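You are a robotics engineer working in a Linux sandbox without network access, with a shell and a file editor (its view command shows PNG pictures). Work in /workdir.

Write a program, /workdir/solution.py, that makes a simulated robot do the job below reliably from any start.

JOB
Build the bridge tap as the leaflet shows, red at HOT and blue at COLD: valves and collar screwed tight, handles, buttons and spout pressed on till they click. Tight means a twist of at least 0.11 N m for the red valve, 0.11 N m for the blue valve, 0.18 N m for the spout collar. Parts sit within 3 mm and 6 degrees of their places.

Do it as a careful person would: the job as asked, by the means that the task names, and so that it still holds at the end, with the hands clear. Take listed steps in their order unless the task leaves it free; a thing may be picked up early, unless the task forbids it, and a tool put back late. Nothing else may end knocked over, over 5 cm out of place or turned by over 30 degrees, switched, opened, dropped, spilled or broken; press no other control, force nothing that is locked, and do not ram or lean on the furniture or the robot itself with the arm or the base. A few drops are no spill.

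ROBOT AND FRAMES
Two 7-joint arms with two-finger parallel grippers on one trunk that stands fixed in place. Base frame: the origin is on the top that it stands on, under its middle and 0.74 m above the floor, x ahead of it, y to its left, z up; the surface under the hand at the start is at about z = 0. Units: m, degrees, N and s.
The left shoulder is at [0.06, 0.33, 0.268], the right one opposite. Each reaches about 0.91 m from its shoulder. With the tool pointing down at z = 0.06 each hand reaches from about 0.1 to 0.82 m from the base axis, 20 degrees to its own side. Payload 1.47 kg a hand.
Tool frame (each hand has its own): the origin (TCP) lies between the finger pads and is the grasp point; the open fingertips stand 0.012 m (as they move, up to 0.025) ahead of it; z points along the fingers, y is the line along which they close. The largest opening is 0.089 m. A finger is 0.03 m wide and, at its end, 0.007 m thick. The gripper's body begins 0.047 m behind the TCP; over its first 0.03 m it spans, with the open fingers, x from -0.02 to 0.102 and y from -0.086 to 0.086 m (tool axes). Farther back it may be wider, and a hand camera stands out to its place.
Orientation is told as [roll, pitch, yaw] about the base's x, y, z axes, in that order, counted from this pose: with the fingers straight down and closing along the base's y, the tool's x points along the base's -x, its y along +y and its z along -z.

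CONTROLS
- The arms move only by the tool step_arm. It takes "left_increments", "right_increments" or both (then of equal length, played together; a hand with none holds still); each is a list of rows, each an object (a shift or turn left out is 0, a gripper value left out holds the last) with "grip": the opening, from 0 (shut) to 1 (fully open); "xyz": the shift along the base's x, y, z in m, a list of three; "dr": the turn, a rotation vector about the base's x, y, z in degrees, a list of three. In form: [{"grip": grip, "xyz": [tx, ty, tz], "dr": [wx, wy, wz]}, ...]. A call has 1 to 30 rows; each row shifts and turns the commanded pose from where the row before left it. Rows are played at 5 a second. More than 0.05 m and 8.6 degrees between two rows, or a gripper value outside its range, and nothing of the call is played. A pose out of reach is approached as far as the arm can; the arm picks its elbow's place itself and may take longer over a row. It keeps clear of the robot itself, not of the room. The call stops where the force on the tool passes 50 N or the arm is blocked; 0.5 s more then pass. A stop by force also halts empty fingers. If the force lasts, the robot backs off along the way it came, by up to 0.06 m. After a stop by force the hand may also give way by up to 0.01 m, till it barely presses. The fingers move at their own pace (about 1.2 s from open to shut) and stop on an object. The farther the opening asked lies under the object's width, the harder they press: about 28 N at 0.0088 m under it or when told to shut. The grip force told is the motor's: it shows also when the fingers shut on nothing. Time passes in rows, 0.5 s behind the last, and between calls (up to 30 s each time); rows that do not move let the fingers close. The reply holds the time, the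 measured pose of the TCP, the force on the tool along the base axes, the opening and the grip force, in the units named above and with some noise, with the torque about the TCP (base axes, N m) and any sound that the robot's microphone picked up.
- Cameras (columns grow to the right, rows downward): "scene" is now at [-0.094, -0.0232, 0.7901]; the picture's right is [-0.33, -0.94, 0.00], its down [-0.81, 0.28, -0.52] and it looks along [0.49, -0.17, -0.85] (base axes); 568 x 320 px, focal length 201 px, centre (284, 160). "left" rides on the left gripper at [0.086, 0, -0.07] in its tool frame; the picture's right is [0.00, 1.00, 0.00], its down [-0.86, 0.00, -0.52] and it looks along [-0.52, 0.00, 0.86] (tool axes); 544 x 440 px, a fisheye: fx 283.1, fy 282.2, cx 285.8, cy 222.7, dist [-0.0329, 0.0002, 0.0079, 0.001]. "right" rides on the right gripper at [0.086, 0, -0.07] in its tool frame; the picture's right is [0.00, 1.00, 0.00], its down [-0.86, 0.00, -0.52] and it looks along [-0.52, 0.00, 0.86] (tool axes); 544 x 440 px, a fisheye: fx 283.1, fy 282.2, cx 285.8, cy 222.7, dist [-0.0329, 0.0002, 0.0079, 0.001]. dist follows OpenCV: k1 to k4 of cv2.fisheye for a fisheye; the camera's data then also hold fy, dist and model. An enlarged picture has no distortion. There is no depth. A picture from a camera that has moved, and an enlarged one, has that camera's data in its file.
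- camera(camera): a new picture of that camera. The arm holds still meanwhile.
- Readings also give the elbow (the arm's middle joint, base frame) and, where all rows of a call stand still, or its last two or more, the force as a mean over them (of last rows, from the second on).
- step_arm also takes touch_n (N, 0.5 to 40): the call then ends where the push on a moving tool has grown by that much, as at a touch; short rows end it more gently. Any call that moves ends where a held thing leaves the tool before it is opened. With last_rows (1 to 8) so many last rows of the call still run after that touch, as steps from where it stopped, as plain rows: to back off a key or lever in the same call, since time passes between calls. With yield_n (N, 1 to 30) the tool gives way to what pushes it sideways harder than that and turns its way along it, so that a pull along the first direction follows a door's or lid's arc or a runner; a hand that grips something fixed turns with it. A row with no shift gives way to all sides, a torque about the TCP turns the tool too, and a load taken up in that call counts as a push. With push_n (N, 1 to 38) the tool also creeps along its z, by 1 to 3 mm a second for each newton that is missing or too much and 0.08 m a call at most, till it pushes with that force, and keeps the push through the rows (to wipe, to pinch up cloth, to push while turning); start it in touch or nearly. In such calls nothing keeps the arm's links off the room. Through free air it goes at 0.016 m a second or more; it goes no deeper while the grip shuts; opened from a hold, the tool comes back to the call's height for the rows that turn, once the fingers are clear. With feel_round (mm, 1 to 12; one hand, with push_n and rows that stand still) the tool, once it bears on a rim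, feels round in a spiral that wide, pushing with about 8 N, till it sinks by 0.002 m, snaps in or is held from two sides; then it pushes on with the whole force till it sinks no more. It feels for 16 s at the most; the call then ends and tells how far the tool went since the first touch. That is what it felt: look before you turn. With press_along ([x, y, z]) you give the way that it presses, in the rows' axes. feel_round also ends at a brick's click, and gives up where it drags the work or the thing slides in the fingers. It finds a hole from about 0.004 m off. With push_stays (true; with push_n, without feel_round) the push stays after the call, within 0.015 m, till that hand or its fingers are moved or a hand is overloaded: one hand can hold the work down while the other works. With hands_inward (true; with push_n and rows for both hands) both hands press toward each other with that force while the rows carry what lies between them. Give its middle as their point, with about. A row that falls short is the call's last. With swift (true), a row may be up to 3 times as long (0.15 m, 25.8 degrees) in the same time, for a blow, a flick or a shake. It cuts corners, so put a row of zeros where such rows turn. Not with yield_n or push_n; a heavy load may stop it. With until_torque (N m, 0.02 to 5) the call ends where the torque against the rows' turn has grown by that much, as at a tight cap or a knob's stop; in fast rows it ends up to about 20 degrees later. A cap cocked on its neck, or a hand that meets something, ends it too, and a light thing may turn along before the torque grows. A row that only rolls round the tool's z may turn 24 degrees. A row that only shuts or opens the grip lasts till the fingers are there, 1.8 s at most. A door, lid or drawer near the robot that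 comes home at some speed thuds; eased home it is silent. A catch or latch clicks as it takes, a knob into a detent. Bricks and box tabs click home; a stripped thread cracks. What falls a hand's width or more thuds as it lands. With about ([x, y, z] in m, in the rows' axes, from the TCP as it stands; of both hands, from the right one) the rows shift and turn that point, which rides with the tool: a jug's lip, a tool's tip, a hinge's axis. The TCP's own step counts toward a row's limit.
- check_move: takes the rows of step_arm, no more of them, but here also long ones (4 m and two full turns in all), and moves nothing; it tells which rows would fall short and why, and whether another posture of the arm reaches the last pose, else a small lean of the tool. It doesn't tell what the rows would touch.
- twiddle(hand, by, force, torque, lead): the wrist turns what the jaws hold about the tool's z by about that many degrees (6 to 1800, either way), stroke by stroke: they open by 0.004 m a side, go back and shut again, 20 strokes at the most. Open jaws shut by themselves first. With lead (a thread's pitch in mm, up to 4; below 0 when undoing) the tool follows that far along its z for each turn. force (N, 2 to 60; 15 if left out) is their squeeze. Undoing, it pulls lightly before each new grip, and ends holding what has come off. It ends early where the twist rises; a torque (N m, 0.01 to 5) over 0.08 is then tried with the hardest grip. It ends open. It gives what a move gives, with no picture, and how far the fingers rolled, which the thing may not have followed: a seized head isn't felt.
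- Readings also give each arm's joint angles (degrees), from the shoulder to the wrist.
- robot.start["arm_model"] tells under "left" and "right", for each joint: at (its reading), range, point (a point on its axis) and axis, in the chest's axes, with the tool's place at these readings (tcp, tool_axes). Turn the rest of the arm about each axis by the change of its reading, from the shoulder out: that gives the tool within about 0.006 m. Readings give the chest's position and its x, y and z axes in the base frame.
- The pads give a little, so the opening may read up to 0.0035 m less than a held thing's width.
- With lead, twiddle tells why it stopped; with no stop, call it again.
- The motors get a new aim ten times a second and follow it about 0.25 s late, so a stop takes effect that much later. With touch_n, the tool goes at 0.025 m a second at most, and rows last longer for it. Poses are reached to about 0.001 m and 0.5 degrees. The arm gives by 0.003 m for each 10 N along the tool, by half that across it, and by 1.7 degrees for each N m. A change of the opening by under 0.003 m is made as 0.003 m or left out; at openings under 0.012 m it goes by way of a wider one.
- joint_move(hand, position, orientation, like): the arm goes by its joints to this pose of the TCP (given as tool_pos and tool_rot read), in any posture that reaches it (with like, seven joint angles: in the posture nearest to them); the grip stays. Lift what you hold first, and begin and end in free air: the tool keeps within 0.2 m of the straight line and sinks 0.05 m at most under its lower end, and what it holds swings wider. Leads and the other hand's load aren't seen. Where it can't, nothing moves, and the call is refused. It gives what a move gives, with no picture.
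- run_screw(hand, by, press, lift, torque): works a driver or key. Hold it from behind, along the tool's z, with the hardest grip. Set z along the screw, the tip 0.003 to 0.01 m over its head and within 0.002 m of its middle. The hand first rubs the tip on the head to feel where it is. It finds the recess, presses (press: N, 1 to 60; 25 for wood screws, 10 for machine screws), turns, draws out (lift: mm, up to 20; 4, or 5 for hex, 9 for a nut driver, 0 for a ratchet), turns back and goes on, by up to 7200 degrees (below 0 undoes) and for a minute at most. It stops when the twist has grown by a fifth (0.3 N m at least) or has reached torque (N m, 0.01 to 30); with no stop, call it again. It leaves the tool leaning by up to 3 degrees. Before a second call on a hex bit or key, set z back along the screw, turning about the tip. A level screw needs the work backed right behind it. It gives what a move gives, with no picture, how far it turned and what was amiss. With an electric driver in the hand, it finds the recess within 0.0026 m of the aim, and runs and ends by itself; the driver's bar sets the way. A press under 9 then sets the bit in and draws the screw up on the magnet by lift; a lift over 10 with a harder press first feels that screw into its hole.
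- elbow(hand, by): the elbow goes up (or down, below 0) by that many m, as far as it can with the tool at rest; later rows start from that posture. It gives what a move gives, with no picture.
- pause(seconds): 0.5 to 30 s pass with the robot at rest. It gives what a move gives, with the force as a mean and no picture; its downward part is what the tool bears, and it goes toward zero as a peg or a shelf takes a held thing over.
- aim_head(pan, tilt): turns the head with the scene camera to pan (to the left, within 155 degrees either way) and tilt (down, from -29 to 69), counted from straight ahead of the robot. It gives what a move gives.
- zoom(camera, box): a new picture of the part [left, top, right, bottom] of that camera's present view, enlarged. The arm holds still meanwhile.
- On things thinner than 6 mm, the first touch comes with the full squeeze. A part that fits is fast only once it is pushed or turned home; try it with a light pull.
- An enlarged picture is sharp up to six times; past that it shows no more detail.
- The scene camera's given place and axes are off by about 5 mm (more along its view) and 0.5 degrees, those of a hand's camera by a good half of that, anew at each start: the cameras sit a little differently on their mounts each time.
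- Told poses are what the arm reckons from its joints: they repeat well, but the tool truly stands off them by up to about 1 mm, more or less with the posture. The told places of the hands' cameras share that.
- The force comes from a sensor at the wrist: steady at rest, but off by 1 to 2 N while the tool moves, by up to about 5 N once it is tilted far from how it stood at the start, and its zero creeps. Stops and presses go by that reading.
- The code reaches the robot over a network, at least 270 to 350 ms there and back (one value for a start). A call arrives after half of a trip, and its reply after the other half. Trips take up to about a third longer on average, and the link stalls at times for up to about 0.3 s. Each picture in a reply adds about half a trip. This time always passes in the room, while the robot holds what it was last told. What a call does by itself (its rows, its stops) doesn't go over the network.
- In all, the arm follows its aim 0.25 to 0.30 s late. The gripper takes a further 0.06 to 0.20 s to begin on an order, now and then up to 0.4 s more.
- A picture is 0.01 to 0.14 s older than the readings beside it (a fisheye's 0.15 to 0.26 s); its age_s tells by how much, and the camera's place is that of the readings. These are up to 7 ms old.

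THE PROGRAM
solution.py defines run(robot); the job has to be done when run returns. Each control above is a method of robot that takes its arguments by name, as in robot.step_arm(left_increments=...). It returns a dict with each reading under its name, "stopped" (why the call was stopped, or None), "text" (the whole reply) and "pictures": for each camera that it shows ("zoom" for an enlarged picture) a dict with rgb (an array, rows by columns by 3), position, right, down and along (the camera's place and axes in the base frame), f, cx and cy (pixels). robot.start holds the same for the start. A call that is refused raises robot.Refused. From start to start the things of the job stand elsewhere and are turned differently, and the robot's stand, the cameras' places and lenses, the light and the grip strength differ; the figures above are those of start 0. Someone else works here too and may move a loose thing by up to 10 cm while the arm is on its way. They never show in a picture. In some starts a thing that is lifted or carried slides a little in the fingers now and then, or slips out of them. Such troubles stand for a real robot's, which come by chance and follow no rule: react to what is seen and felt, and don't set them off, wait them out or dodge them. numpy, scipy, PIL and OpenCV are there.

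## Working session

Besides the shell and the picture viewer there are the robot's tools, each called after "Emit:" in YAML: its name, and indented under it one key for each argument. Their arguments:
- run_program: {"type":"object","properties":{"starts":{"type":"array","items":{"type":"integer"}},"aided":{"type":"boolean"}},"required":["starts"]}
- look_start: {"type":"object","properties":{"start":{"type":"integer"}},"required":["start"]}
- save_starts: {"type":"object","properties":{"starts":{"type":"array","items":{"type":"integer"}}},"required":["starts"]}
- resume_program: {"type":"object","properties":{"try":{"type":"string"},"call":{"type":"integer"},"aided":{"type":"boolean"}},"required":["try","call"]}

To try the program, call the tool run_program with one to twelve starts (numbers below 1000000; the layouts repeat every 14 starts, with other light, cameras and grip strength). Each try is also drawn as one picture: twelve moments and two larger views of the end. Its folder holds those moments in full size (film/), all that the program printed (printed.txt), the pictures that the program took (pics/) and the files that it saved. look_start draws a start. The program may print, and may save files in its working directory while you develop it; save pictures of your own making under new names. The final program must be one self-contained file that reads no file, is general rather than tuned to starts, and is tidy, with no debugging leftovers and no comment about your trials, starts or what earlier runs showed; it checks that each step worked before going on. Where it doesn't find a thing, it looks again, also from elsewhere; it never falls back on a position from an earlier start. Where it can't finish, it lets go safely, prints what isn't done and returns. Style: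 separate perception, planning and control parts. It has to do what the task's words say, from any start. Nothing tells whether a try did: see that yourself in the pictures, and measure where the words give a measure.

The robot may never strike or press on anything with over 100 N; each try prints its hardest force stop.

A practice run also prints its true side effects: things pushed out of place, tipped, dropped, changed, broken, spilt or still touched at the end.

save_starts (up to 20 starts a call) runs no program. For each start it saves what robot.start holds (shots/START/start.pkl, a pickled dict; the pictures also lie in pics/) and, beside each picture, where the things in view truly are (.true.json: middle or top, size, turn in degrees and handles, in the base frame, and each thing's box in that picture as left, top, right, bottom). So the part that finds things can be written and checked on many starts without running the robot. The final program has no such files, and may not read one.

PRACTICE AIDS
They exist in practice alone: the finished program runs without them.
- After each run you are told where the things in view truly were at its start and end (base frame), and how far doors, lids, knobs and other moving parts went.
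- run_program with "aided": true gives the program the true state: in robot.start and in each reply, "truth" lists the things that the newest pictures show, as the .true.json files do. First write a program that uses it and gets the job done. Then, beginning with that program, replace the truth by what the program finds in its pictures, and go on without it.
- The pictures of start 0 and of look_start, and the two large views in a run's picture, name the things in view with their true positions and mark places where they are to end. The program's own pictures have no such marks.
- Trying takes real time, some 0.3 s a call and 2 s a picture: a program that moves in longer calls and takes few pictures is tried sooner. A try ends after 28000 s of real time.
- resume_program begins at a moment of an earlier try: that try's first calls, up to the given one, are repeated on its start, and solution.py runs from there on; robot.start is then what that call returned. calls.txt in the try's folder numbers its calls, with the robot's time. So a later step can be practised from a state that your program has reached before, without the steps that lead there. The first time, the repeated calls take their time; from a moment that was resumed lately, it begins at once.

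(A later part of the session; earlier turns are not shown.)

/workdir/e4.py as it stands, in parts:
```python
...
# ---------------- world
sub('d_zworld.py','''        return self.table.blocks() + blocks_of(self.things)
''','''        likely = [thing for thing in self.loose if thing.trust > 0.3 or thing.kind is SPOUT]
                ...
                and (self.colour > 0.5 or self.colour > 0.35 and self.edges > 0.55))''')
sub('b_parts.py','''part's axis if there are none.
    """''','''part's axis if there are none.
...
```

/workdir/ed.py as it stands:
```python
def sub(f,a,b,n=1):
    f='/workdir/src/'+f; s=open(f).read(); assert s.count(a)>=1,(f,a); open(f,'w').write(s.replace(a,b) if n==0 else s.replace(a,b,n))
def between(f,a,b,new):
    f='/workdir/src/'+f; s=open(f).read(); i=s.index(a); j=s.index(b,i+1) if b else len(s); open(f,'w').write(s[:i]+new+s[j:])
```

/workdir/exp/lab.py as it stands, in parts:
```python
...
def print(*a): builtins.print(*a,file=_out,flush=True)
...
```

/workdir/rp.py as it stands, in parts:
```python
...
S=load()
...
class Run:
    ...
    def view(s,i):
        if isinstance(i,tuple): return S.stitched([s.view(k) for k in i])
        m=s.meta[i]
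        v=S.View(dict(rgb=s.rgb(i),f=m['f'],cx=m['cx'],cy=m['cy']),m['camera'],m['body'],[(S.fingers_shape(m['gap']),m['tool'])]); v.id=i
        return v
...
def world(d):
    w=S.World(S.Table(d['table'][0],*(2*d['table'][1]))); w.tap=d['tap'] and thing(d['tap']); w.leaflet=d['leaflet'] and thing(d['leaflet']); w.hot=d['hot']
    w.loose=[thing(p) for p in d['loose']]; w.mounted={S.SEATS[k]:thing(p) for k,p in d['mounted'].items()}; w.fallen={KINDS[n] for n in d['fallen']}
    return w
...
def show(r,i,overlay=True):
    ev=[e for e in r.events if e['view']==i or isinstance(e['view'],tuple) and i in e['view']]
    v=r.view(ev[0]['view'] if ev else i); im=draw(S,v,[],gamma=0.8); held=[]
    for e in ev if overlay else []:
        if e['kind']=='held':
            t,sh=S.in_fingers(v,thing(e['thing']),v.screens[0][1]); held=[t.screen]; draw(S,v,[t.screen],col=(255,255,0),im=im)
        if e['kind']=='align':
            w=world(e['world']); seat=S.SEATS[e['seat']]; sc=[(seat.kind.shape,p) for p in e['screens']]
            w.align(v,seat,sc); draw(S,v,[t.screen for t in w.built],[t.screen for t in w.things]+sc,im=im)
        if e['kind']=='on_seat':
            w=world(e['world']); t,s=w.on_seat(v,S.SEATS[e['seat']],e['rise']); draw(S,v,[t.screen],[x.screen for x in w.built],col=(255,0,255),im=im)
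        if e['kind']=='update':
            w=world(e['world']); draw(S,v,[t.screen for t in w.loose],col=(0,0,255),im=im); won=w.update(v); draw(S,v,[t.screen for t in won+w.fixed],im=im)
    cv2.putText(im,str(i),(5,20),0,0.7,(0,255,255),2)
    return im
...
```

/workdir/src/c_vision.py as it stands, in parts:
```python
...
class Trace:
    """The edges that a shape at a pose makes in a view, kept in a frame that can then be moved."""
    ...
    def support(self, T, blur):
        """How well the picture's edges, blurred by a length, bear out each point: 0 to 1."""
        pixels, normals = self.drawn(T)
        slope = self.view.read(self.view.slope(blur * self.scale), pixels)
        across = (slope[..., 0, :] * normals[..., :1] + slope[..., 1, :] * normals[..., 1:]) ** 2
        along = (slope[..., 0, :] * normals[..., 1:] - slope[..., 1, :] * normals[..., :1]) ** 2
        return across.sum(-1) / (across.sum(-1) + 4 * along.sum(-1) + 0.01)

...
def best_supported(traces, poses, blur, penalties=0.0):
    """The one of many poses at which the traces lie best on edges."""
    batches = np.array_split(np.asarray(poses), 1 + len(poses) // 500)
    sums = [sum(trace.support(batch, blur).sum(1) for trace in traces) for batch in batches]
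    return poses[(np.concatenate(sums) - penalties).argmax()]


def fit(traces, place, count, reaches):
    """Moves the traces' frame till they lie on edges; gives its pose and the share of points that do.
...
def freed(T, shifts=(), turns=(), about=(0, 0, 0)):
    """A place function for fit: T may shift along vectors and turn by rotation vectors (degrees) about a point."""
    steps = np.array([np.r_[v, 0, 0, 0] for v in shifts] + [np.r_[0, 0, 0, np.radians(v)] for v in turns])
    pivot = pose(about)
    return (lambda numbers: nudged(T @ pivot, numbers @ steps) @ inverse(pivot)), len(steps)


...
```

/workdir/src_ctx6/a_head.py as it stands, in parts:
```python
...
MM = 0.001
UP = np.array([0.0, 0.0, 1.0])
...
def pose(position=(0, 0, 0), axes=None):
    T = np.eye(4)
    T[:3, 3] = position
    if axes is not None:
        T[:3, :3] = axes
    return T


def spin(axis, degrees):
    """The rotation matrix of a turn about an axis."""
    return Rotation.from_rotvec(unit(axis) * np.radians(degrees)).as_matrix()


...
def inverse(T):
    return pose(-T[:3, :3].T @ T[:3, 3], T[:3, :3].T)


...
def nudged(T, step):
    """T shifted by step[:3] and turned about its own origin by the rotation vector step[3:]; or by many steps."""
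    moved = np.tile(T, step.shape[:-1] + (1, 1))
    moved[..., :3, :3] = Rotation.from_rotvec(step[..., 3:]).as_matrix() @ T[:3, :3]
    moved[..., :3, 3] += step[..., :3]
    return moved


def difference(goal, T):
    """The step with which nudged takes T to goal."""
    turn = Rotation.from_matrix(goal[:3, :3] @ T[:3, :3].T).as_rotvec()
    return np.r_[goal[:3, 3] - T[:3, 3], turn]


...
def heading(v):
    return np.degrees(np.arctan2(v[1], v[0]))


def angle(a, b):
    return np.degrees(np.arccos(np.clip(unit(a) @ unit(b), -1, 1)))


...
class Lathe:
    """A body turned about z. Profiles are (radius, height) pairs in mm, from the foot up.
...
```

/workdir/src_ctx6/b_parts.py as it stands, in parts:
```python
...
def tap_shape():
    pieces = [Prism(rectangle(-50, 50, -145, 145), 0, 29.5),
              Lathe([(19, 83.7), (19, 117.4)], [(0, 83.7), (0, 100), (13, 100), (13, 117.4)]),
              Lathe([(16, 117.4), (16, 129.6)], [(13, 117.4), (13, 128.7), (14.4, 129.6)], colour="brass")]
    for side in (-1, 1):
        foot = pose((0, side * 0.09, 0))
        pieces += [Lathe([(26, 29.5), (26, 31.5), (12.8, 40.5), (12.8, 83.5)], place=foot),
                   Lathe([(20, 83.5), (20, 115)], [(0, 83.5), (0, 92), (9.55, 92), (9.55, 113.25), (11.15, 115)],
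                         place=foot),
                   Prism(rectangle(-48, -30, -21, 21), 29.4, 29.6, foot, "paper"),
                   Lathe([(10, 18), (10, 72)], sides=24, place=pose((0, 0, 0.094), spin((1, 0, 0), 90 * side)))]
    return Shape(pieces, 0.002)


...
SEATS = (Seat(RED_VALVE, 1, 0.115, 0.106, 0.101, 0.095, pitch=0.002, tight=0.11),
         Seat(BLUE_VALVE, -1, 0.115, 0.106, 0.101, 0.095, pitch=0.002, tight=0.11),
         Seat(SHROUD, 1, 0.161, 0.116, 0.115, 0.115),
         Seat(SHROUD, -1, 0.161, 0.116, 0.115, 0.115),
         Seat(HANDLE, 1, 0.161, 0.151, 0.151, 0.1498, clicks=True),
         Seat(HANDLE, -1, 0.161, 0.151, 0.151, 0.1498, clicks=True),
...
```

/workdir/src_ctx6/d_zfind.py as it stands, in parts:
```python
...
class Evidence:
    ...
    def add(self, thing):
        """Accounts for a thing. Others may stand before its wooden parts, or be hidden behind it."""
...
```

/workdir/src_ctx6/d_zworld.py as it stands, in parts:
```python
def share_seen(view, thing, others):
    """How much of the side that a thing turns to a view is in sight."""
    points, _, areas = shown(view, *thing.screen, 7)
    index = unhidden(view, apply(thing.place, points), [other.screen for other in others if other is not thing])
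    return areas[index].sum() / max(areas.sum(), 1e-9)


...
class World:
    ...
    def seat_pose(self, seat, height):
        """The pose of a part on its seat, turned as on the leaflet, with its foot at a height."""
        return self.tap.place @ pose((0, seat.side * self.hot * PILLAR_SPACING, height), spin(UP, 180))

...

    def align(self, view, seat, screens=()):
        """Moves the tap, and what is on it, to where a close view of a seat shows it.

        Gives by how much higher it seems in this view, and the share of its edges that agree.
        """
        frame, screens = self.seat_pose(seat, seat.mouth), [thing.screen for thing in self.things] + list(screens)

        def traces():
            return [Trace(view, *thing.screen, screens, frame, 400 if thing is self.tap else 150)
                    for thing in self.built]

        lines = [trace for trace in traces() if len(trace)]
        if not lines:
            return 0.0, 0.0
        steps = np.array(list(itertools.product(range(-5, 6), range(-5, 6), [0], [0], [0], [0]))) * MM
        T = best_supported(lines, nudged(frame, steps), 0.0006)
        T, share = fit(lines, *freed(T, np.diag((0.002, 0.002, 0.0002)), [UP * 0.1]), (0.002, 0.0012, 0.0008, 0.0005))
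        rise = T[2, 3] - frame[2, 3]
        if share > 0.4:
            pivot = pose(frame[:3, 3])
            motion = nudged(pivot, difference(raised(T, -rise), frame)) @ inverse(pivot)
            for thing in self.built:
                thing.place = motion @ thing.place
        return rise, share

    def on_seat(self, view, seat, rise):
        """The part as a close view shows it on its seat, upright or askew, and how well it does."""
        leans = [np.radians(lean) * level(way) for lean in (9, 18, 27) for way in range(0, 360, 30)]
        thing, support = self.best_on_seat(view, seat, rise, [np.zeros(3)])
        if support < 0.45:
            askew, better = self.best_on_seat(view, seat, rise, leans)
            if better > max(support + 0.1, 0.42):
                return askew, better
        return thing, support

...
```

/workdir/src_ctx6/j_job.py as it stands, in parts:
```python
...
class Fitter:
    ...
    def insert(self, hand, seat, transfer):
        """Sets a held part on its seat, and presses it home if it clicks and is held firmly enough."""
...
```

View /workdir/m.png

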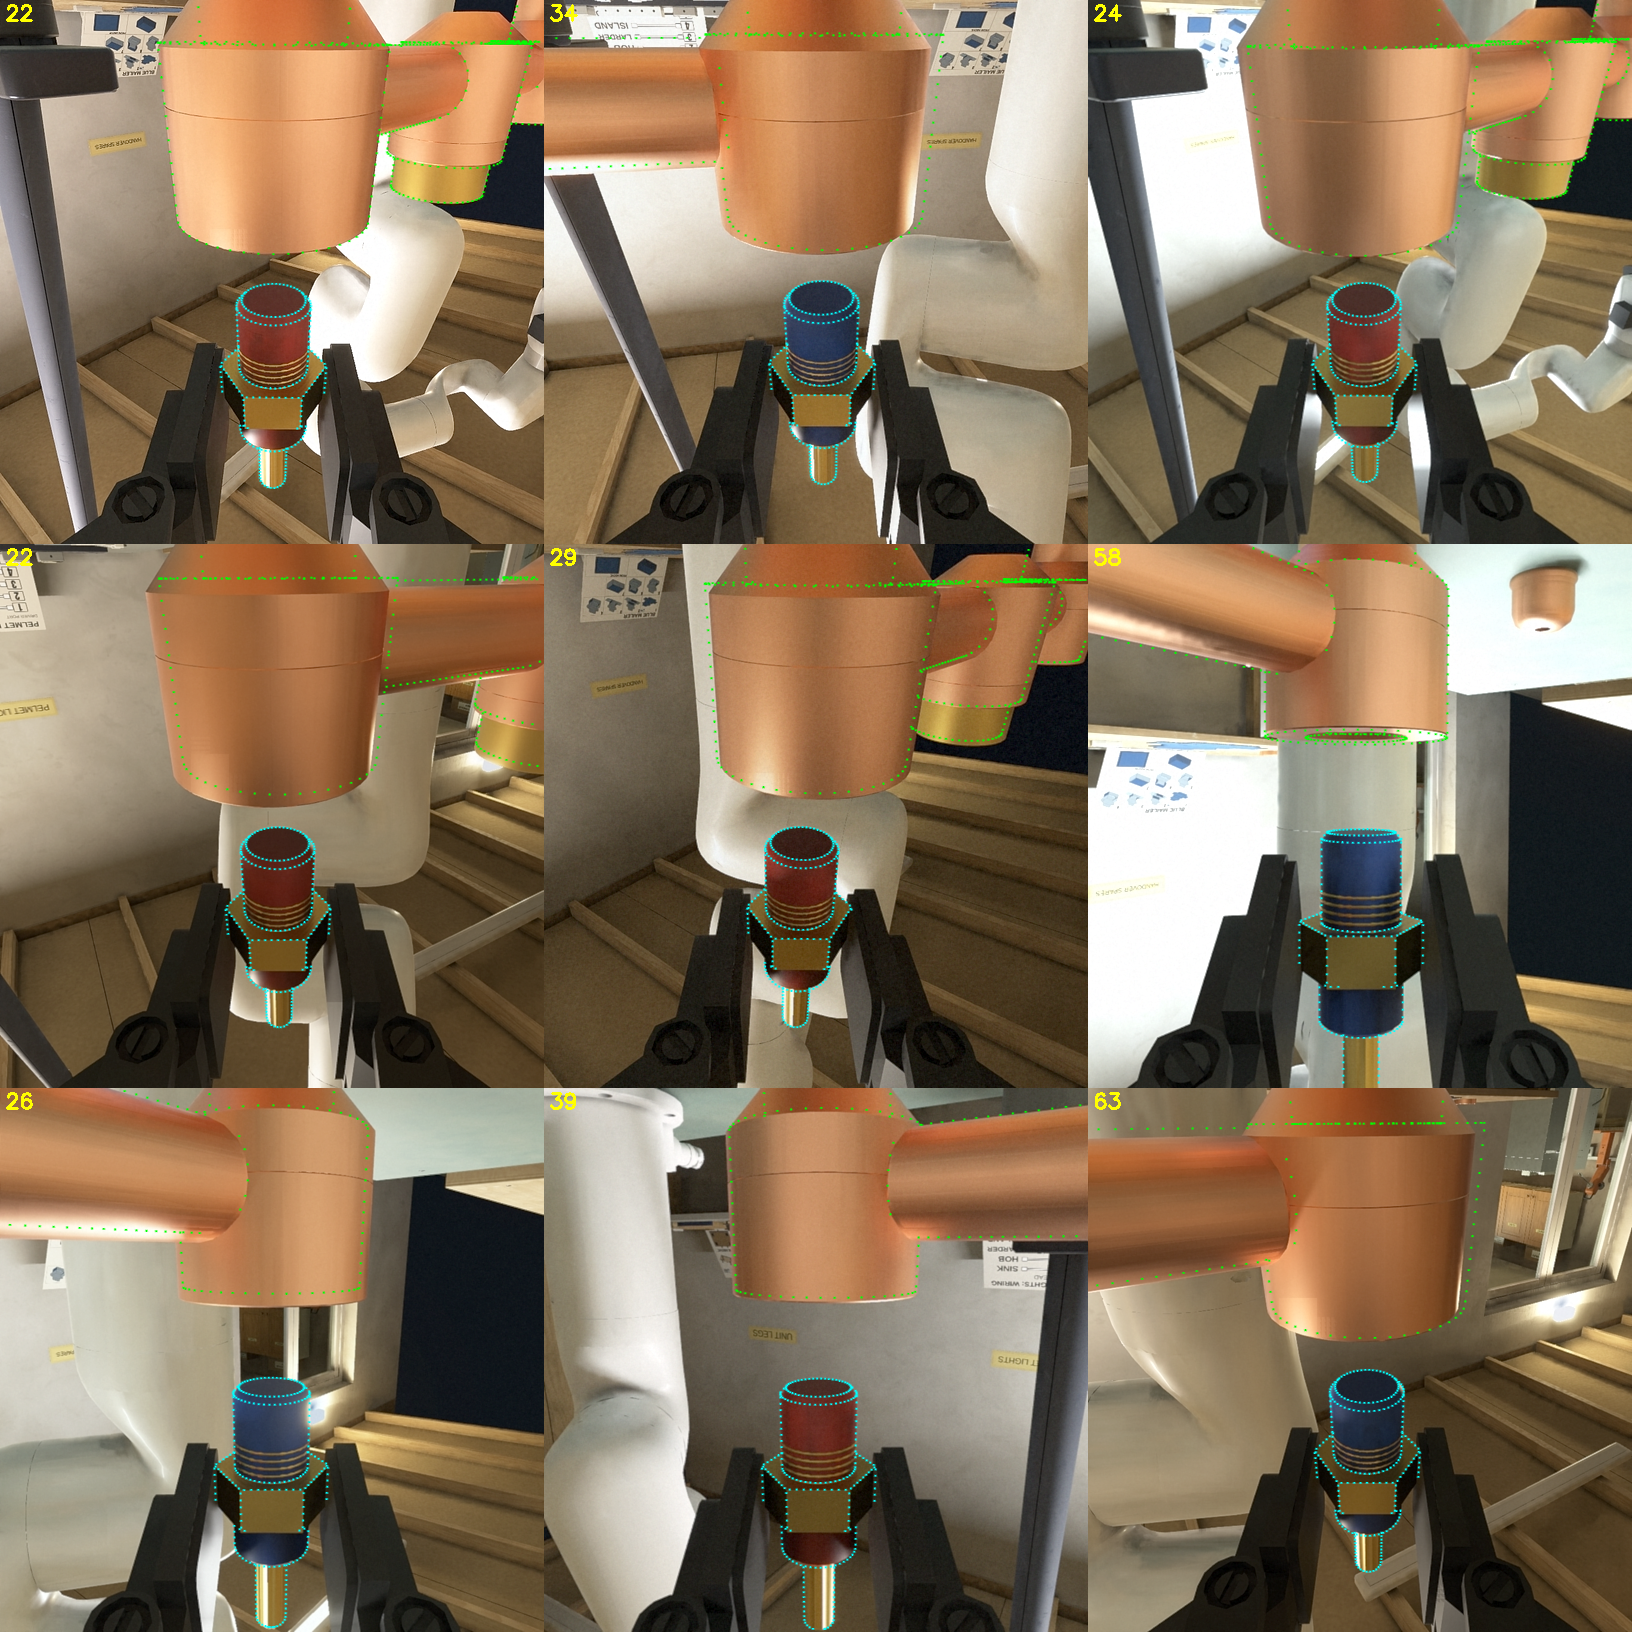

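```bash
cd /workdir; export OMP_NUM_THREADS=1 OPENBLAS_NUM_THREADS=1; cat > /tmp/e.py <<'E'
import sys; sys.path.insert(0,'/workdir')
from ed import *
sub('b_parts.py','Lathe([(19, 83.7), (19, 117.4)], [(0, 83.7), (0, 100)','Lathe([(10.5, 76), (19, 83.3), (19, 117.4)], [(0, 76), (0, 100)')
sub('b_parts.py','(12.8, 40.5), (12.8, 83.5)]','(12.8, 40.5), (12.8, 75)]')
sub('b_parts.py','''Lathe([(20, 83.5), (20, 115)], [(0, 83.5), (0, 92), (9.55, 92), (9.55, 113.25), (11.15, 115)],
                         place=foot),''','''Lathe([(12.8, 75), (20, 83), (20, 115)],
                         [(0, 75), (0, 92), (9.55, 92), (9.55, 113.25), (11.15, 115)], place=foot),''')
between('d_zworld.py','        steps = np.array(list(itertools.product(range(-5, 6), range(-5, 6), [0]','        rise = T[2, 3]','''        steps = np.array(list(itertools.product(range(-5, 6), range(-5, 6), range(-3, 4), [0], [0], [0]))) * MM
        unlikely = np.linalg.norm(steps[:, :3] * ZP, axis=1) * sum(map(len, lines))
        T = best_supported(lines, nudged(frame, steps), 0.0006, unlikely)
        T, share = fit(lines, *freed(T, np.diag((0.002, 0.002, ZS)), [UP * 0.1] + TILT), (0.002, 0.0012, 0.0008, 0.0005))
''')
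sub('d_zworld.py','def share_seen','ZP, ZS, TILT = (10, 10, 20), 0.001, []\n\n\ndef share_seen')
E
python3 /tmp/e.py
cat > t27.py <<'E'
from rp import *
import time
TRUE={1:(230,-50),4:(230,-50),2:(230,-250),5:(230,-150)}
def run(names,variants):
  for name in names:
    r=Run(name); k=int(name.split('start')[1])%14
    for e in r.events:
        if e['kind']!='align': continue
        v=r.view(e['view']); seat=S.SEATS[e['seat']]; sc=[(seat.kind.shape,p) for p in e['screens']]
        m=r.meta[e['view']]; out=[]
        for zp,zs,tilt in variants:
            S.ZP,S.ZS,S.TILT=zp,zs,tilt
            w=world(e['world']); t=time.time(); rise,share=w.align(v,seat,sc); t=time.time()-t
            p=w.seat_pose(seat,seat.mouth)[:3,3]; d=(p*1000-np.r_[np.add(TRUE[k],(0,90*seat.side)),0])@S.spin(S.UP,S.heading(p-v.eye))
            out.append('%5.1f %5.1f %5.1f (%.2f)'%(d[0],d[1],rise*1000,share))
        print(name[-6:],e['view'],m['hand'][0],e['seat'],'pitch %3.0f'%S.angle(p-v.eye,-S.UP),' | '.join(out),'%.1fs'%t,flush=True)
if __name__=='__main__':
    run(sys.argv[1:],[((10,10,20),0.001,[]),((10,10,20),0.001,[(0.3,0,0),(0,0.3,0)])])
E
(python3 t27.py 024_start1 024_start2 > o1.txt &  python3 t27.py 024_start4 024_start5 > o2.txt; wait); cat o1.txt; awk 'NR%2==0' o2.txt
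```

```text
start1 22 l 0 pitch 110   0.3   0.9  -0.1 (0.58) |   0.3   0.9  -0.1 (0.58) 0.0s
start1 23 l 0 pitch 115   0.5   0.9   0.9 (0.39) |   2.1   1.3   1.3 (0.48) 0.1s
start1 24 l 0 pitch 102   0.8   0.8   0.0 (0.44) |   0.8   0.8   0.0 (0.44) 0.1s
start1 25 l 0 pitch  29   1.2   0.5  -1.2 (0.71) |   1.2   0.4  -1.2 (0.69) 0.1s
start1 26 l 0 pitch  30   0.2   0.9  -0.1 (0.54) |   0.3   0.9  -0.2 (0.54) 0.1s
start1 34 r 1 pitch 110   2.1  -1.2   1.4 (0.75) |   2.1  -1.2   1.4 (0.75) 0.0s
start1 37 l 1 pitch  22  -0.4   0.3  -0.2 (0.68) |  -0.2   0.3  -0.5 (0.72) 0.2s
start1 38 l 1 pitch  22  -0.1   0.6  -0.1 (0.66) |   0.0   0.6  -0.2 (0.63) 0.1s
start1 42 l 1 pitch 110   2.5   0.6   1.4 (0.64) |   2.6   0.6   1.4 (0.65) 0.1s
start1 43 l 1 pitch 115   2.0   1.3   1.1 (0.70) |   2.0   1.2   1.1 (0.69) 0.1s
start1 44 l 1 pitch 103   2.9   0.8   0.8 (0.69) |   3.0   0.8   0.8 (0.68) 0.1s
start1 45 l 1 pitch  29   0.4   0.9  -0.9 (0.59) |   0.4   0.9  -0.9 (0.58) 0.1s
start1 46 l 1 pitch  30   0.5   0.5  -1.3 (0.66) |   0.5   0.6  -1.2 (0.68) 0.1s
start1 50 l 2 pitch  39   0.5   0.9  -0.6 (0.71) |   0.7   0.9  -0.7 (0.81) 0.1s
start1 51 l 2 pitch  41   0.1   0.8  -0.3 (0.72) |   0.2   0.8  -0.2 (0.75) 0.1s
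start1 52 l 2 pitch  43   0.1   0.8  -0.2 (0.69) |   0.1   0.9  -0.2 (0.71) 0.1s
start1 54 l 3 pitch  26  -0.2   0.4  -0.1 (0.68) |  -0.1   0.5  -0.2 (0.69) 0.1s
start1 58 l 4 pitch  36   1.1   1.3  -1.2 (0.66) |   1.2   1.3  -1.2 (0.69) 0.2s
start1 59 l 4 pitch  39   1.1   1.7  -0.9 (0.64) |   1.2   1.7  -1.0 (0.66) 0.2s
start1 60 l 4 pitch  32   0.2   0.8   0.6 (0.56) |   0.1   0.9   0.7 (0.57) 0.1s
start1 73 l 5 pitch  27  -0.2   0.8  -0.0 (0.71) |  -0.2   0.9  -0.1 (0.71) 0.2s
start1 95 l 5 pitch  26  -0.2   0.7  -0.1 (0.50) |  -0.2   0.8  -0.2 (0.57) 0.1s
start1 114 r 5 pitch  27   1.6  -1.0   0.5 (0.61) |   1.4  -0.9   0.5 (0.59) 0.2s
start1 133 r 5 pitch  27   0.3  -1.9  -0.4 (0.64) |   0.4  -1.7  -0.6 (0.64) 0.2s
start1 143 l 5 pitch  26   0.2   0.6  -0.2 (0.61) |   0.1   0.7  -0.1 (0.64) 0.1s
start2 22 r 0 pitch 111   1.5  -1.8   1.7 (0.45) |   1.5  -1.8   1.7 (0.45) 0.1s
start2 25 l 0 pitch  23   0.3   1.7  -0.3 (0.51) |   0.7   1.1  -0.3 (0.71) 0.1s
start2 29 l 0 pitch 110   0.5  -1.6   0.9 (0.39) |   0.5  -1.6   0.9 (0.40) 0.1s
start2 32 l 0 pitch  22   1.6   1.2  -0.1 (0.58) |   1.6   1.0  -0.4 (0.72) 0.1s
start2 33 l 0 pitch  22   1.8   1.0  -0.3 (0.60) |   1.8   1.0  -0.5 (0.70) 0.1s
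start2 36 l 0 pitch  22   2.1   0.1  -0.8 (0.74) |   2.1   0.0  -0.8 (0.77) 0.1s
start2 41 r 0 pitch 111  -0.4  -0.9   0.9 (0.62) |  -0.4  -0.9   0.9 (0.62) 0.0s
start2 44 l 0 pitch  22   1.8   1.5  -1.4 (0.59) |   1.6   1.4  -0.8 (0.71) 0.1s
start2 45 l 0 pitch  22   0.1   0.9  -0.0 (0.46) |   0.1   0.8  -0.3 (0.73) 0.1s
start2 49 l 0 pitch  32  -0.1  -0.4  -0.4 (0.67) |  -0.1  -0.4  -0.4 (0.68) 0.1s
start2 50 l 0 pitch  34   0.0  -0.2  -0.4 (0.67) |   0.0  -0.2  -0.4 (0.67) 0.1s
start2 51 l 0 pitch  41   0.0  -0.4  -0.1 (0.61) |   0.0  -0.4  -0.2 (0.61) 0.1s
start2 52 l 0 pitch  30   1.6  -0.1  -0.1 (0.61) |   1.6  -0.4   0.0 (0.69) 0.1s
start2 53 l 0 pitch  31   1.8   0.7  -0.2 (0.67) |   1.7   0.6  -0.2 (0.67) 0.1s
start2 59 r 1 pitch  21   0.7   0.0  -1.0 (0.53) |   0.8  -0.3  -0.9 (0.70) 0.1s
start2 63 r 1 pitch 109   1.6  -1.6   1.9 (0.95) |   1.6  -1.6   1.9 (0.92) 0.0s
start2 66 r 1 pitch  22  -0.2  -1.0  -0.1 (0.55) |   0.1  -1.0  -0.4 (0.64) 0.1s
start2 70 r 1 pitch 111   2.0  -1.8   1.3 (0.58) |   1.8  -1.9   1.2 (0.59) 0.1s
start4 24 l 0 pitch 111   0.1  -0.1  -0.1 (0.48) |   0.1  -0.1  -0.1 (0.49) 0.1s
start4 31 l 0 pitch 110   0.5  -0.1  -0.1 (0.49) |   0.5  -0.1  -0.1 (0.50) 0.1s
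start4 35 l 0 pitch  22  -1.6  -0.7  -0.0 (0.59) |  -1.5  -0.7  -0.2 (0.65) 0.1s
start4 42 r 0 pitch  23  -0.8   0.9  -0.9 (0.66) |  -0.7   0.9  -1.1 (0.72) 0.1s
start4 51 l 0 pitch 117  -0.4  -0.3  -0.5 (0.41) |  -0.4  -0.3  -0.5 (0.44) 0.1s
start4 53 l 0 pitch  29  -0.9   0.8  -1.0 (0.55) |  -0.8   0.5  -0.9 (0.63) 0.1s
start4 58 l 1 pitch  85  -1.1  -0.4  -0.3 (0.76) |  -1.1  -0.4  -0.3 (0.76) 0.1s
start4 60 l 1 pitch  90   0.4  -0.1  -0.3 (0.86) |   0.4  -0.1  -0.3 (0.84) 0.1s
start4 62 l 1 pitch  90   1.3  -0.0  -0.5 (0.91) |   1.2  -0.1  -0.5 (0.94) 0.1s
start4 64 l 1 pitch  90   0.9   0.2  -0.5 (0.97) |   0.9   0.2  -0.5 (0.98) 0.1s
start4 71 r 1 pitch  94   0.0   1.6   0.6 (0.61) |  -0.0   1.6   0.5 (0.63) 0.1s
start4 78 l 1 pitch  85   1.4  -0.4  -0.7 (0.71) |   1.5  -0.4  -0.7 (0.70) 0.1s
start4 80 l 1 pitch  89   1.2  -0.4  -0.4 (0.62) |   1.2  -0.4  -0.4 (0.61) 0.1s
start4 82 l 1 pitch  89   1.4  -0.6  -0.5 (0.65) |   1.4  -0.6  -0.4 (0.67) 0.1s
start4 86 l 1 pitch  22   0.1  -0.3  -0.9 (0.69) |   0.2  -0.2  -1.1 (0.70) 0.1s
start5 18 r 0 pitch  33   0.5  -0.6  -0.2 (0.61) |   0.5  -0.5  -0.2 (0.62) 0.1s
start5 20 r 0 pitch  30   0.4  -0.5   0.0 (0.61) |   0.5  -0.4  -0.1 (0.63) 0.1s
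start5 22 r 0 pitch  31   1.6  -0.4  -0.5 (0.69) |   1.7  -0.5  -0.6 (0.73) 0.1s
start5 27 r 1 pitch 100   7.8   1.2   1.8 (0.72) |   7.8   1.2   1.8 (0.72) 0.1s
start5 29 r 1 pitch 100   5.7   0.5   1.5 (0.84) |   5.7   0.5   1.5 (0.84) 0.1s
start5 31 r 1 pitch  99   7.8   0.8   1.2 (0.69) |   7.8   0.8   1.2 (0.69) 0.1s
start5 33 r 1 pitch  99   5.6   0.3   2.0 (0.86) |   5.6   0.3   2.0 (0.86) 0.1s
start5 40 l 1 pitch  16   0.6  -0.3   0.0 (0.51) |   0.6  -0.3   0.1 (0.59) 0.1s
start5 42 l 1 pitch  16   0.7  -0.4   0.1 (0.51) |   0.7  -0.4   0.1 (0.60) 0.1s
start5 44 l 1 pitch  17   0.6  -0.2   0.1 (0.50) |   0.6  -0.1   0.1 (0.60) 0.1s
start5 46 l 1 pitch  17   0.7  -0.3   0.0 (0.54) |   0.7  -0.3   0.1 (0.62) 0.1s
start5 50 l 1 pitch  21   0.2   0.4  -0.4 (0.59) |   0.2   0.4  -0.4 (0.59) 0.1s
start5 61 r 1 pitch  95   1.1  -0.4   0.2 (0.48) |   1.1  -0.4   0.2 (0.48) 0.0s
start5 65 r 1 pitch  24  -0.2   0.9   0.7 (0.48) |  -0.0   0.9   0.6 (0.53) 0.1s
start5 70 r 1 pitch  99   6.8   0.7   1.4 (0.73) |   6.8   0.7   1.4 (0.73) 0.0s
start5 72 r 1 pitch  99   8.4   1.1   1.2 (0.68) |   8.4   1.1   1.2 (0.68) 0.0s
start5 74 r 1 pitch  99   7.3   0.7   1.4 (0.69) |   7.3   0.7   1.4 (0.69) 0.0s
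start5 76 r 1 pitch 100   7.3   0.8   1.9 (0.75) |   7.3   0.8   1.9 (0.75) 0.0s
```

```bash
cd /workdir; export OMP_NUM_THREADS=1 OPENBLAS_NUM_THREADS=1; grep -E "start5 (26|69)" o2.txt; python3 rp.py 024_start1 22 23 024_start2 22 29 024_start5 26 69
```

```text
start5 26 r 1 pitch  94   1.5   0.0  -0.1 (0.51) |   1.5   0.0  -0.1 (0.51) 0.0s
start5 69 r 1 pitch  94  -0.0  -0.5   0.3 (0.48) |  -0.0  -0.5   0.4 (0.51) 0.0s
```

View /workdir/m.png

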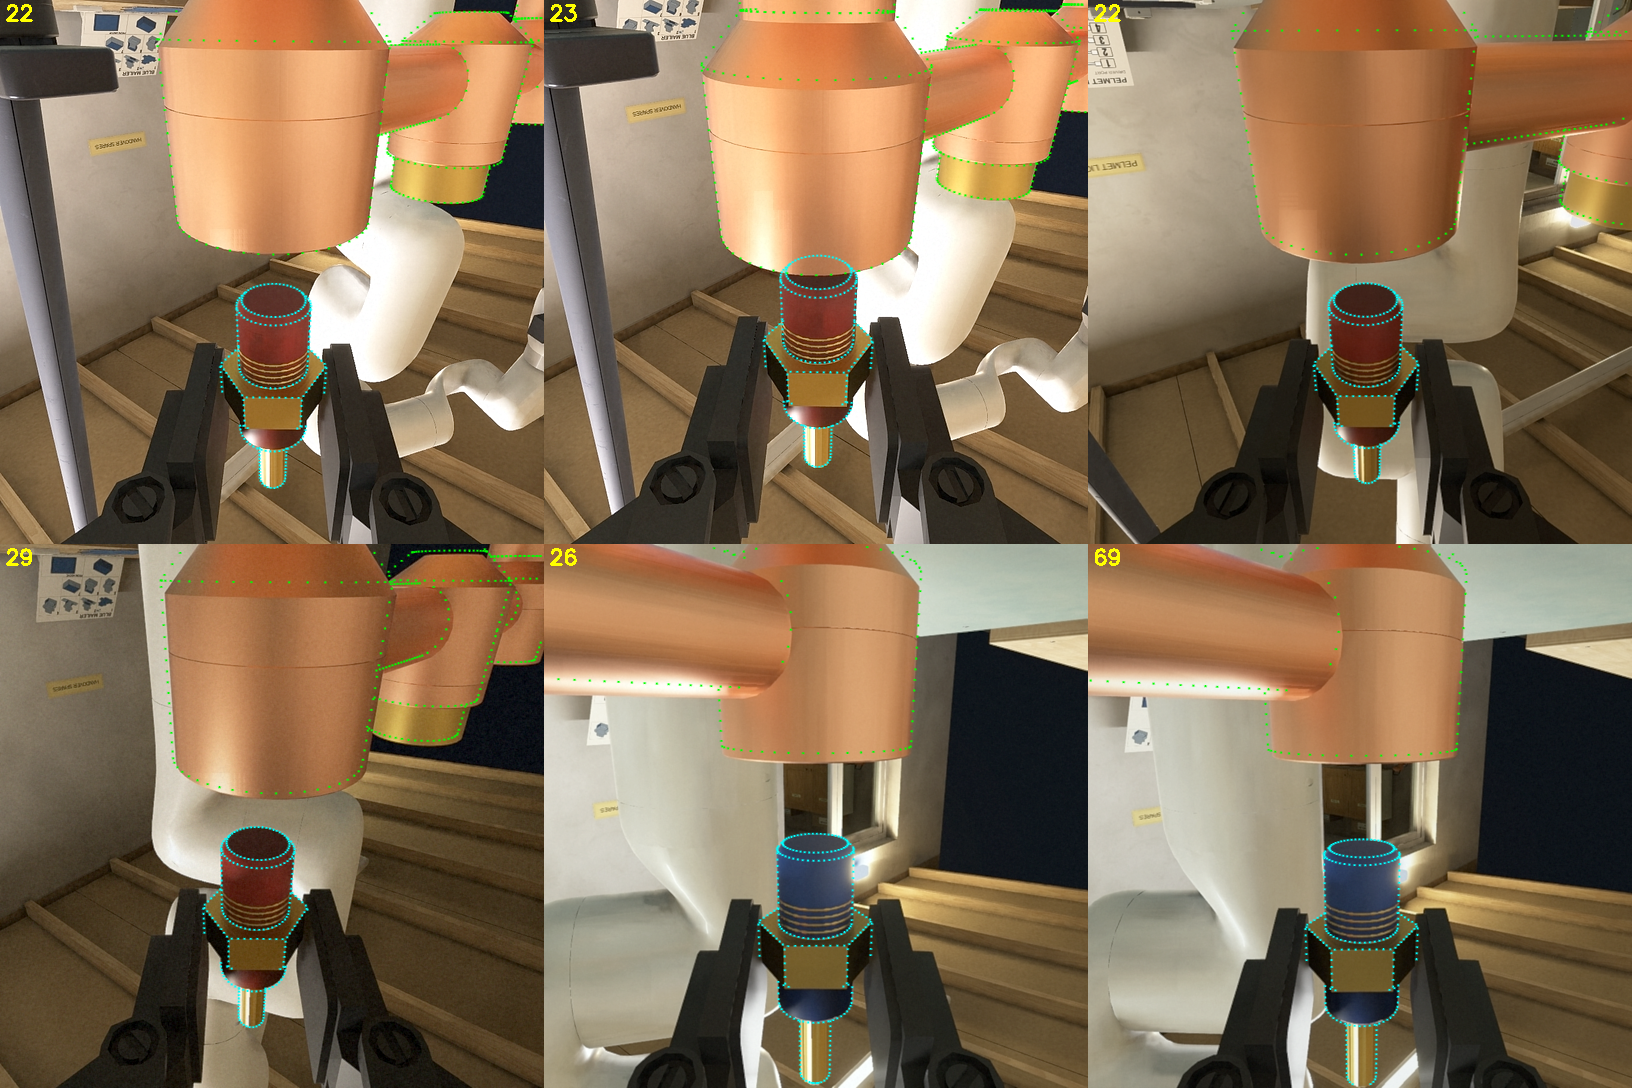

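```bash
cd /workdir; export OMP_NUM_THREADS=1 OPENBLAS_NUM_THREADS=1; cat > /tmp/e.py <<'E'
import sys; sys.path.insert(0,'/workdir')
from ed import *
sub('b_parts.py','Lathe([(10.5, 76), (19, 83.3), (19, 117.4)], [(0, 76), (0, 100)','Lathe([(10.5, 76), (19, 84), (19, 117.4)], [(0, 76), (0, 100)')
sub('b_parts.py','(12.8, 40.5), (12.8, 75)]','(12.8, 40.5), (12.8, 76)]')
sub('b_parts.py','''[(12.8, 75), (20, 83), (20, 115)],
                         [(0, 75),''','''[(12.8, 76), (20, 84), (20, 115)],
                         [(0, 76),''')
between('d_zworld.py','    def align(','    def on_seat','''    def align(self, view, seat, screens=()):
        """Moves the tap, and what is on it, to where a close view of a seat shows it.

        Gives by how much higher it seems in this view, and the share of its edges that agree.
        """
        frame, screens = self.seat_pose(seat, seat.mouth), [thing.screen for thing in self.things] + list(screens)
        traces = [Trace(view, *thing.screen, screens, frame, 400 if thing is self.tap else 150) for thing in self.built]
        traces = [trace for trace in traces if len(trace)]
        count, fits = sum(map(len, traces)), []
        if count < 25:
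            return 0.0, 0.0
        for height in (-2, 0, 2):
            steps = np.array(list(itertools.product(range(-5, 6), range(-5, 6), [height], [0], [0], [0]))) * MM
            T = best_supported(traces, nudged(frame, steps), 0.0006, 10 * np.linalg.norm(steps, axis=1) * count)
            T, share = fit(traces, *freed(T, np.diag((0.002, 0.002, ZS)), np.diag((0.3, 0.3, 0.1))),
                           (0.002, 0.0012, 0.0008, 0.0005))
            sharp = sum(trace.support(T, 0.0002).sum() for trace in traces) / count
            fits.append((sharp - 10 * np.linalg.norm((T - frame)[:3, 3]), share, T))
        _, share, T = max(fits, key=lambda found: found[0])
        if share <= 0.4:
            return 0.0, share
        pivot, step = pose(frame[:3, 3]), difference(T, frame)
        motion = nudged(pivot, step * (1, 1, 0, 0, 0, 1)) @ inverse(pivot)
        for thing in self.built:
            thing.place = motion @ thing.place
        return step[2], share

''')
E
python3 /tmp/e.py
sed -i 's/w.align(v,seat,sc); draw(S,v,\[t.screen for t in w.built\],\[t.screen for t in w.things\]+sc,im=im)/z,_=w.align(v,seat,sc); bb=[(t.kind.shape,S.raised(t.place,z)) for t in w.built]; draw(S,v,bb,bb+sc,im=im)/' rp.py
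sed -i 's/run(sys.argv\[1:\],.*/run(sys.argv[1:],[((10,10,20),0.001,[]),((10,10,20),0.0005,[])])/' t27.py
(python3 t27.py 024_start1 024_start2 > o1.txt &  python3 t27.py 024_start4 024_start5 > o2.txt; wait); cat o1.txt o2.txt | awk '$6>60 || NR%4==0';  python3 rp.py 024_start1 22 23 024_start2 22 29 024_start5 26 69
```

```text
start1 22 l 0 pitch 110   0.5   0.9  -0.0 (0.81) |   0.5   0.9  -0.0 (0.81) 0.1s
start1 23 l 0 pitch 115   0.6   0.9   0.3 (0.83) |   0.6   0.9   0.3 (0.82) 0.1s
start1 24 l 0 pitch 102   0.8   0.8  -0.0 (0.65) |   0.8   0.8  -0.0 (0.65) 0.1s
start1 25 l 0 pitch  29   0.8   0.4  -0.8 (0.71) |   0.5   0.4  -0.2 (0.59) 0.1s
start1 34 r 1 pitch 110   2.1  -1.2   1.4 (0.97) |   2.5  -1.2   1.6 (0.90) 0.0s
start1 38 l 1 pitch  22   0.0   0.6  -0.2 (0.64) |  -0.0   0.6  -0.1 (0.63) 0.1s
start1 42 l 1 pitch 110   0.4   1.1   0.3 (0.95) |   0.4   1.1   0.3 (0.95) 0.0s
start1 43 l 1 pitch 116   0.4   1.2   0.1 (0.94) |   0.4   1.2   0.1 (0.94) 0.1s
start1 44 l 1 pitch 103   0.4   0.9   0.1 (0.91) |   0.5   0.9   0.1 (0.92) 0.1s
start1 45 l 1 pitch  29   0.8   0.8  -2.0 (0.73) |   0.8   0.8  -2.0 (0.73) 0.1s
start1 52 l 2 pitch  43   0.1   0.9  -0.2 (0.75) |   0.1   0.9  -0.1 (0.75) 0.1s
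start1 60 l 4 pitch  32   0.2   0.8  -0.0 (0.64) |   0.2   0.8  -0.0 (0.64) 0.1s
start1 133 r 5 pitch  27   0.4  -1.7  -0.6 (0.65) |   0.3  -1.7  -0.2 (0.64) 0.1s
start2 22 r 0 pitch 111   0.6  -1.6   1.2 (0.76) |   1.6  -1.8   1.7 (0.42) 0.1s
start2 29 l 0 pitch 110  -1.4  -0.6   0.7 (0.63) |  -1.5  -0.6   0.3 (0.64) 0.0s
start2 41 r 0 pitch 111  -1.1  -1.1   0.5 (0.60) |  -1.8  -1.3   0.2 (0.48) 0.0s
start2 50 l 0 pitch  34  -0.1  -0.2  -0.4 (0.73) |  -0.3  -0.2  -0.1 (0.67) 0.1s
start2 59 r 1 pitch  21   0.7  -0.4  -1.4 (0.72) |   0.4  -0.3  -0.1 (0.69) 0.1s
start2 63 r 1 pitch 109   0.7  -1.6   1.2 (1.00) |   1.5  -1.6   1.8 (0.67) 0.0s
start2 70 r 1 pitch 111   1.2  -1.8   0.5 (0.68) |   1.2  -1.8   0.2 (0.56) 0.1s
start4 20 r 0 pitch  23   0.0   0.9  -1.9 (0.79) |   0.0   0.9  -2.0 (0.78) 0.1s
start4 24 l 0 pitch 111  -0.6  -0.3  -0.5 (0.68) |  -0.5  -0.3  -0.5 (0.66) 0.0s
start4 31 l 0 pitch 111  -0.4  -0.3  -0.6 (0.68) |  -0.4  -0.3  -0.6 (0.66) 0.0s
start4 34 l 0 pitch  22  -0.5   0.6  -1.3 (0.71) |  -0.9   0.5  -0.2 (0.74) 0.1s
start4 39 r 0 pitch  95  -0.2   1.6   0.8 (1.00) |   2.0   1.6   0.2 (0.77) 0.0s
start4 50 l 0 pitch 112  -0.5  -0.4  -0.5 (0.72) |  -0.3  -0.2  -0.5 (0.61) 0.0s
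start4 51 l 0 pitch 117  -0.5  -0.3  -0.5 (0.72) |  -0.4  -0.3  -0.5 (0.72) 0.1s
start4 52 l 0 pitch 104  -0.8  -0.7  -0.8 (0.80) |  -0.9  -0.7  -0.8 (0.79) 0.1s
start4 54 l 0 pitch  30  -0.8  -0.9  -0.8 (0.78) |  -0.9  -1.0  -0.3 (0.71) 0.1s
start4 58 l 1 pitch  85  -0.8  -0.3  -0.4 (0.93) |  -1.0  -0.3  -0.3 (0.93) 0.1s
start4 59 l 1 pitch  90  -1.0  -0.1  -0.1 (0.99) |  -1.1  -0.1  -0.1 (0.99) 0.1s
start4 60 l 1 pitch  90  -0.6  -0.2  -0.3 (0.99) |  -0.7  -0.2  -0.2 (0.99) 0.1s
start4 61 l 1 pitch  90  -0.9  -0.4  -0.4 (0.98) |  -1.1  -0.4  -0.4 (0.98) 0.1s
start4 62 l 1 pitch  90  -0.8  -0.2  -0.6 (0.99) |  -1.0  -0.2  -0.5 (0.99) 0.1s
start4 63 l 1 pitch  90  -1.1  -0.1  -0.4 (0.99) |  -1.2  -0.1  -0.4 (0.99) 0.1s
start4 64 l 1 pitch  90  -0.1   0.1  -0.6 (0.99) |  -1.2   0.0  -0.4 (0.99) 0.1s
start4 67 l 1 pitch  22   0.3  -0.2  -1.7 (0.65) |   0.4  -0.3  -1.9 (0.63) 0.1s
start4 71 r 1 pitch  94   0.2   1.6   0.6 (0.75) |   0.2   1.6   0.5 (0.77) 0.1s
start4 78 l 1 pitch  85  -1.3  -0.4  -0.4 (0.88) |  -1.4  -0.5  -0.3 (0.88) 0.1s
start4 79 l 1 pitch  89  -1.1  -0.5  -0.2 (0.85) |  -1.3  -0.6  -0.2 (0.81) 0.1s
start4 80 l 1 pitch  89  -0.9  -0.5  -0.4 (0.79) |  -1.2  -0.5  -0.3 (0.77) 0.1s
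start4 81 l 1 pitch  89  -1.2  -0.7  -0.4 (0.80) |  -1.4  -0.7  -0.4 (0.80) 0.1s
start4 82 l 1 pitch  89  -1.0  -0.6  -0.5 (0.84) |  -1.2  -0.6  -0.4 (0.81) 0.1s
start4 83 l 1 pitch  90  -1.2  -0.6  -0.5 (0.93) |  -1.2  -0.6  -0.5 (0.92) 0.1s
start4 90 r 1 pitch  95   0.4   1.5   0.7 (0.77) |   0.5   1.5   0.6 (0.73) 0.1s
start5 19 r 0 pitch  35   0.6  -0.5  -0.1 (0.68) |   0.6  -0.5  -0.1 (0.68) 0.1s
start5 26 r 1 pitch  94   2.0  -0.0   1.8 (1.00) |   1.9  -0.0   1.9 (1.00) 0.0s
start5 27 r 1 pitch 100   6.3   1.0   1.7 (0.72) |   6.2   1.0   1.9 (0.68) 0.0s
start5 28 r 1 pitch 100   5.2   0.4   1.8 (0.83) |   5.3   0.4   1.9 (0.73) 0.0s
start5 29 r 1 pitch 100   3.7   0.2   1.6 (0.96) |   3.9   0.3   1.8 (0.94) 0.1s
start5 30 r 1 pitch 100   5.8   0.6   1.8 (0.76) |   5.8   0.6   1.9 (0.69) 0.0s
start5 31 r 1 pitch 100   4.8   0.3   1.7 (0.93) |   5.0   0.3   1.9 (0.82) 0.0s
start5 32 r 1 pitch 100   6.4   0.8   1.7 (0.72) |   6.4   0.8   1.9 (0.68) 0.0s
start5 33 r 1 pitch 100   3.8   0.0   1.7 (0.95) |   4.0   0.1   1.8 (0.93) 0.0s
start5 36 r 1 pitch  21   2.0   0.6  -2.1 (0.72) |   1.9   0.6  -2.0 (0.70) 0.1s
start5 43 l 1 pitch  17   0.9  -0.2   0.2 (0.61) |   0.9  -0.2   0.0 (0.61) 0.1s
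start5 49 r 1 pitch  22   1.3   0.7  -0.1 (0.69) |   1.2   0.7  -0.0 (0.68) 0.1s
start5 61 r 1 pitch  96   1.0  -0.4   1.8 (0.99) |   0.9  -0.4   1.8 (0.99) 0.1s
start5 62 r 1 pitch 100   4.9   0.4   1.8 (0.84) |   4.9   0.5   1.9 (0.83) 0.1s
start5 69 r 1 pitch  94   1.5  -0.2   1.7 (1.00) |   1.4  -0.2   1.8 (1.00) 0.1s
start5 70 r 1 pitch  99   4.6   0.5   1.7 (0.92) |   4.8   0.5   1.9 (0.91) 0.1s
start5 71 r 1 pitch  99  10.6   1.4   0.1 (0.57) |  10.6   1.4   0.1 (0.57) 0.1s
start5 72 r 1 pitch 100   7.0   1.0   1.8 (0.61) |   7.0   0.9   2.0 (0.61) 0.1s
start5 73 r 1 pitch 100   7.7   1.2   1.9 (0.56) |   7.7   1.1   2.0 (0.52) 0.1s
start5 74 r 1 pitch 100   5.0   0.5   1.8 (0.88) |   5.0   0.5   1.9 (0.82) 0.1s
start5 75 r 1 pitch 100   6.6   0.8   1.6 (0.65) |   6.7   0.8   2.0 (0.63) 0.1s
start5 76 r 1 pitch 100   5.7   0.6   1.8 (0.80) |   5.7   0.6   1.9 (0.77) 0.1s
start5 77 r 1 pitch 101   4.5   0.4   1.7 (0.90) |   4.7   0.4   1.9 (0.86) 0.1s
```

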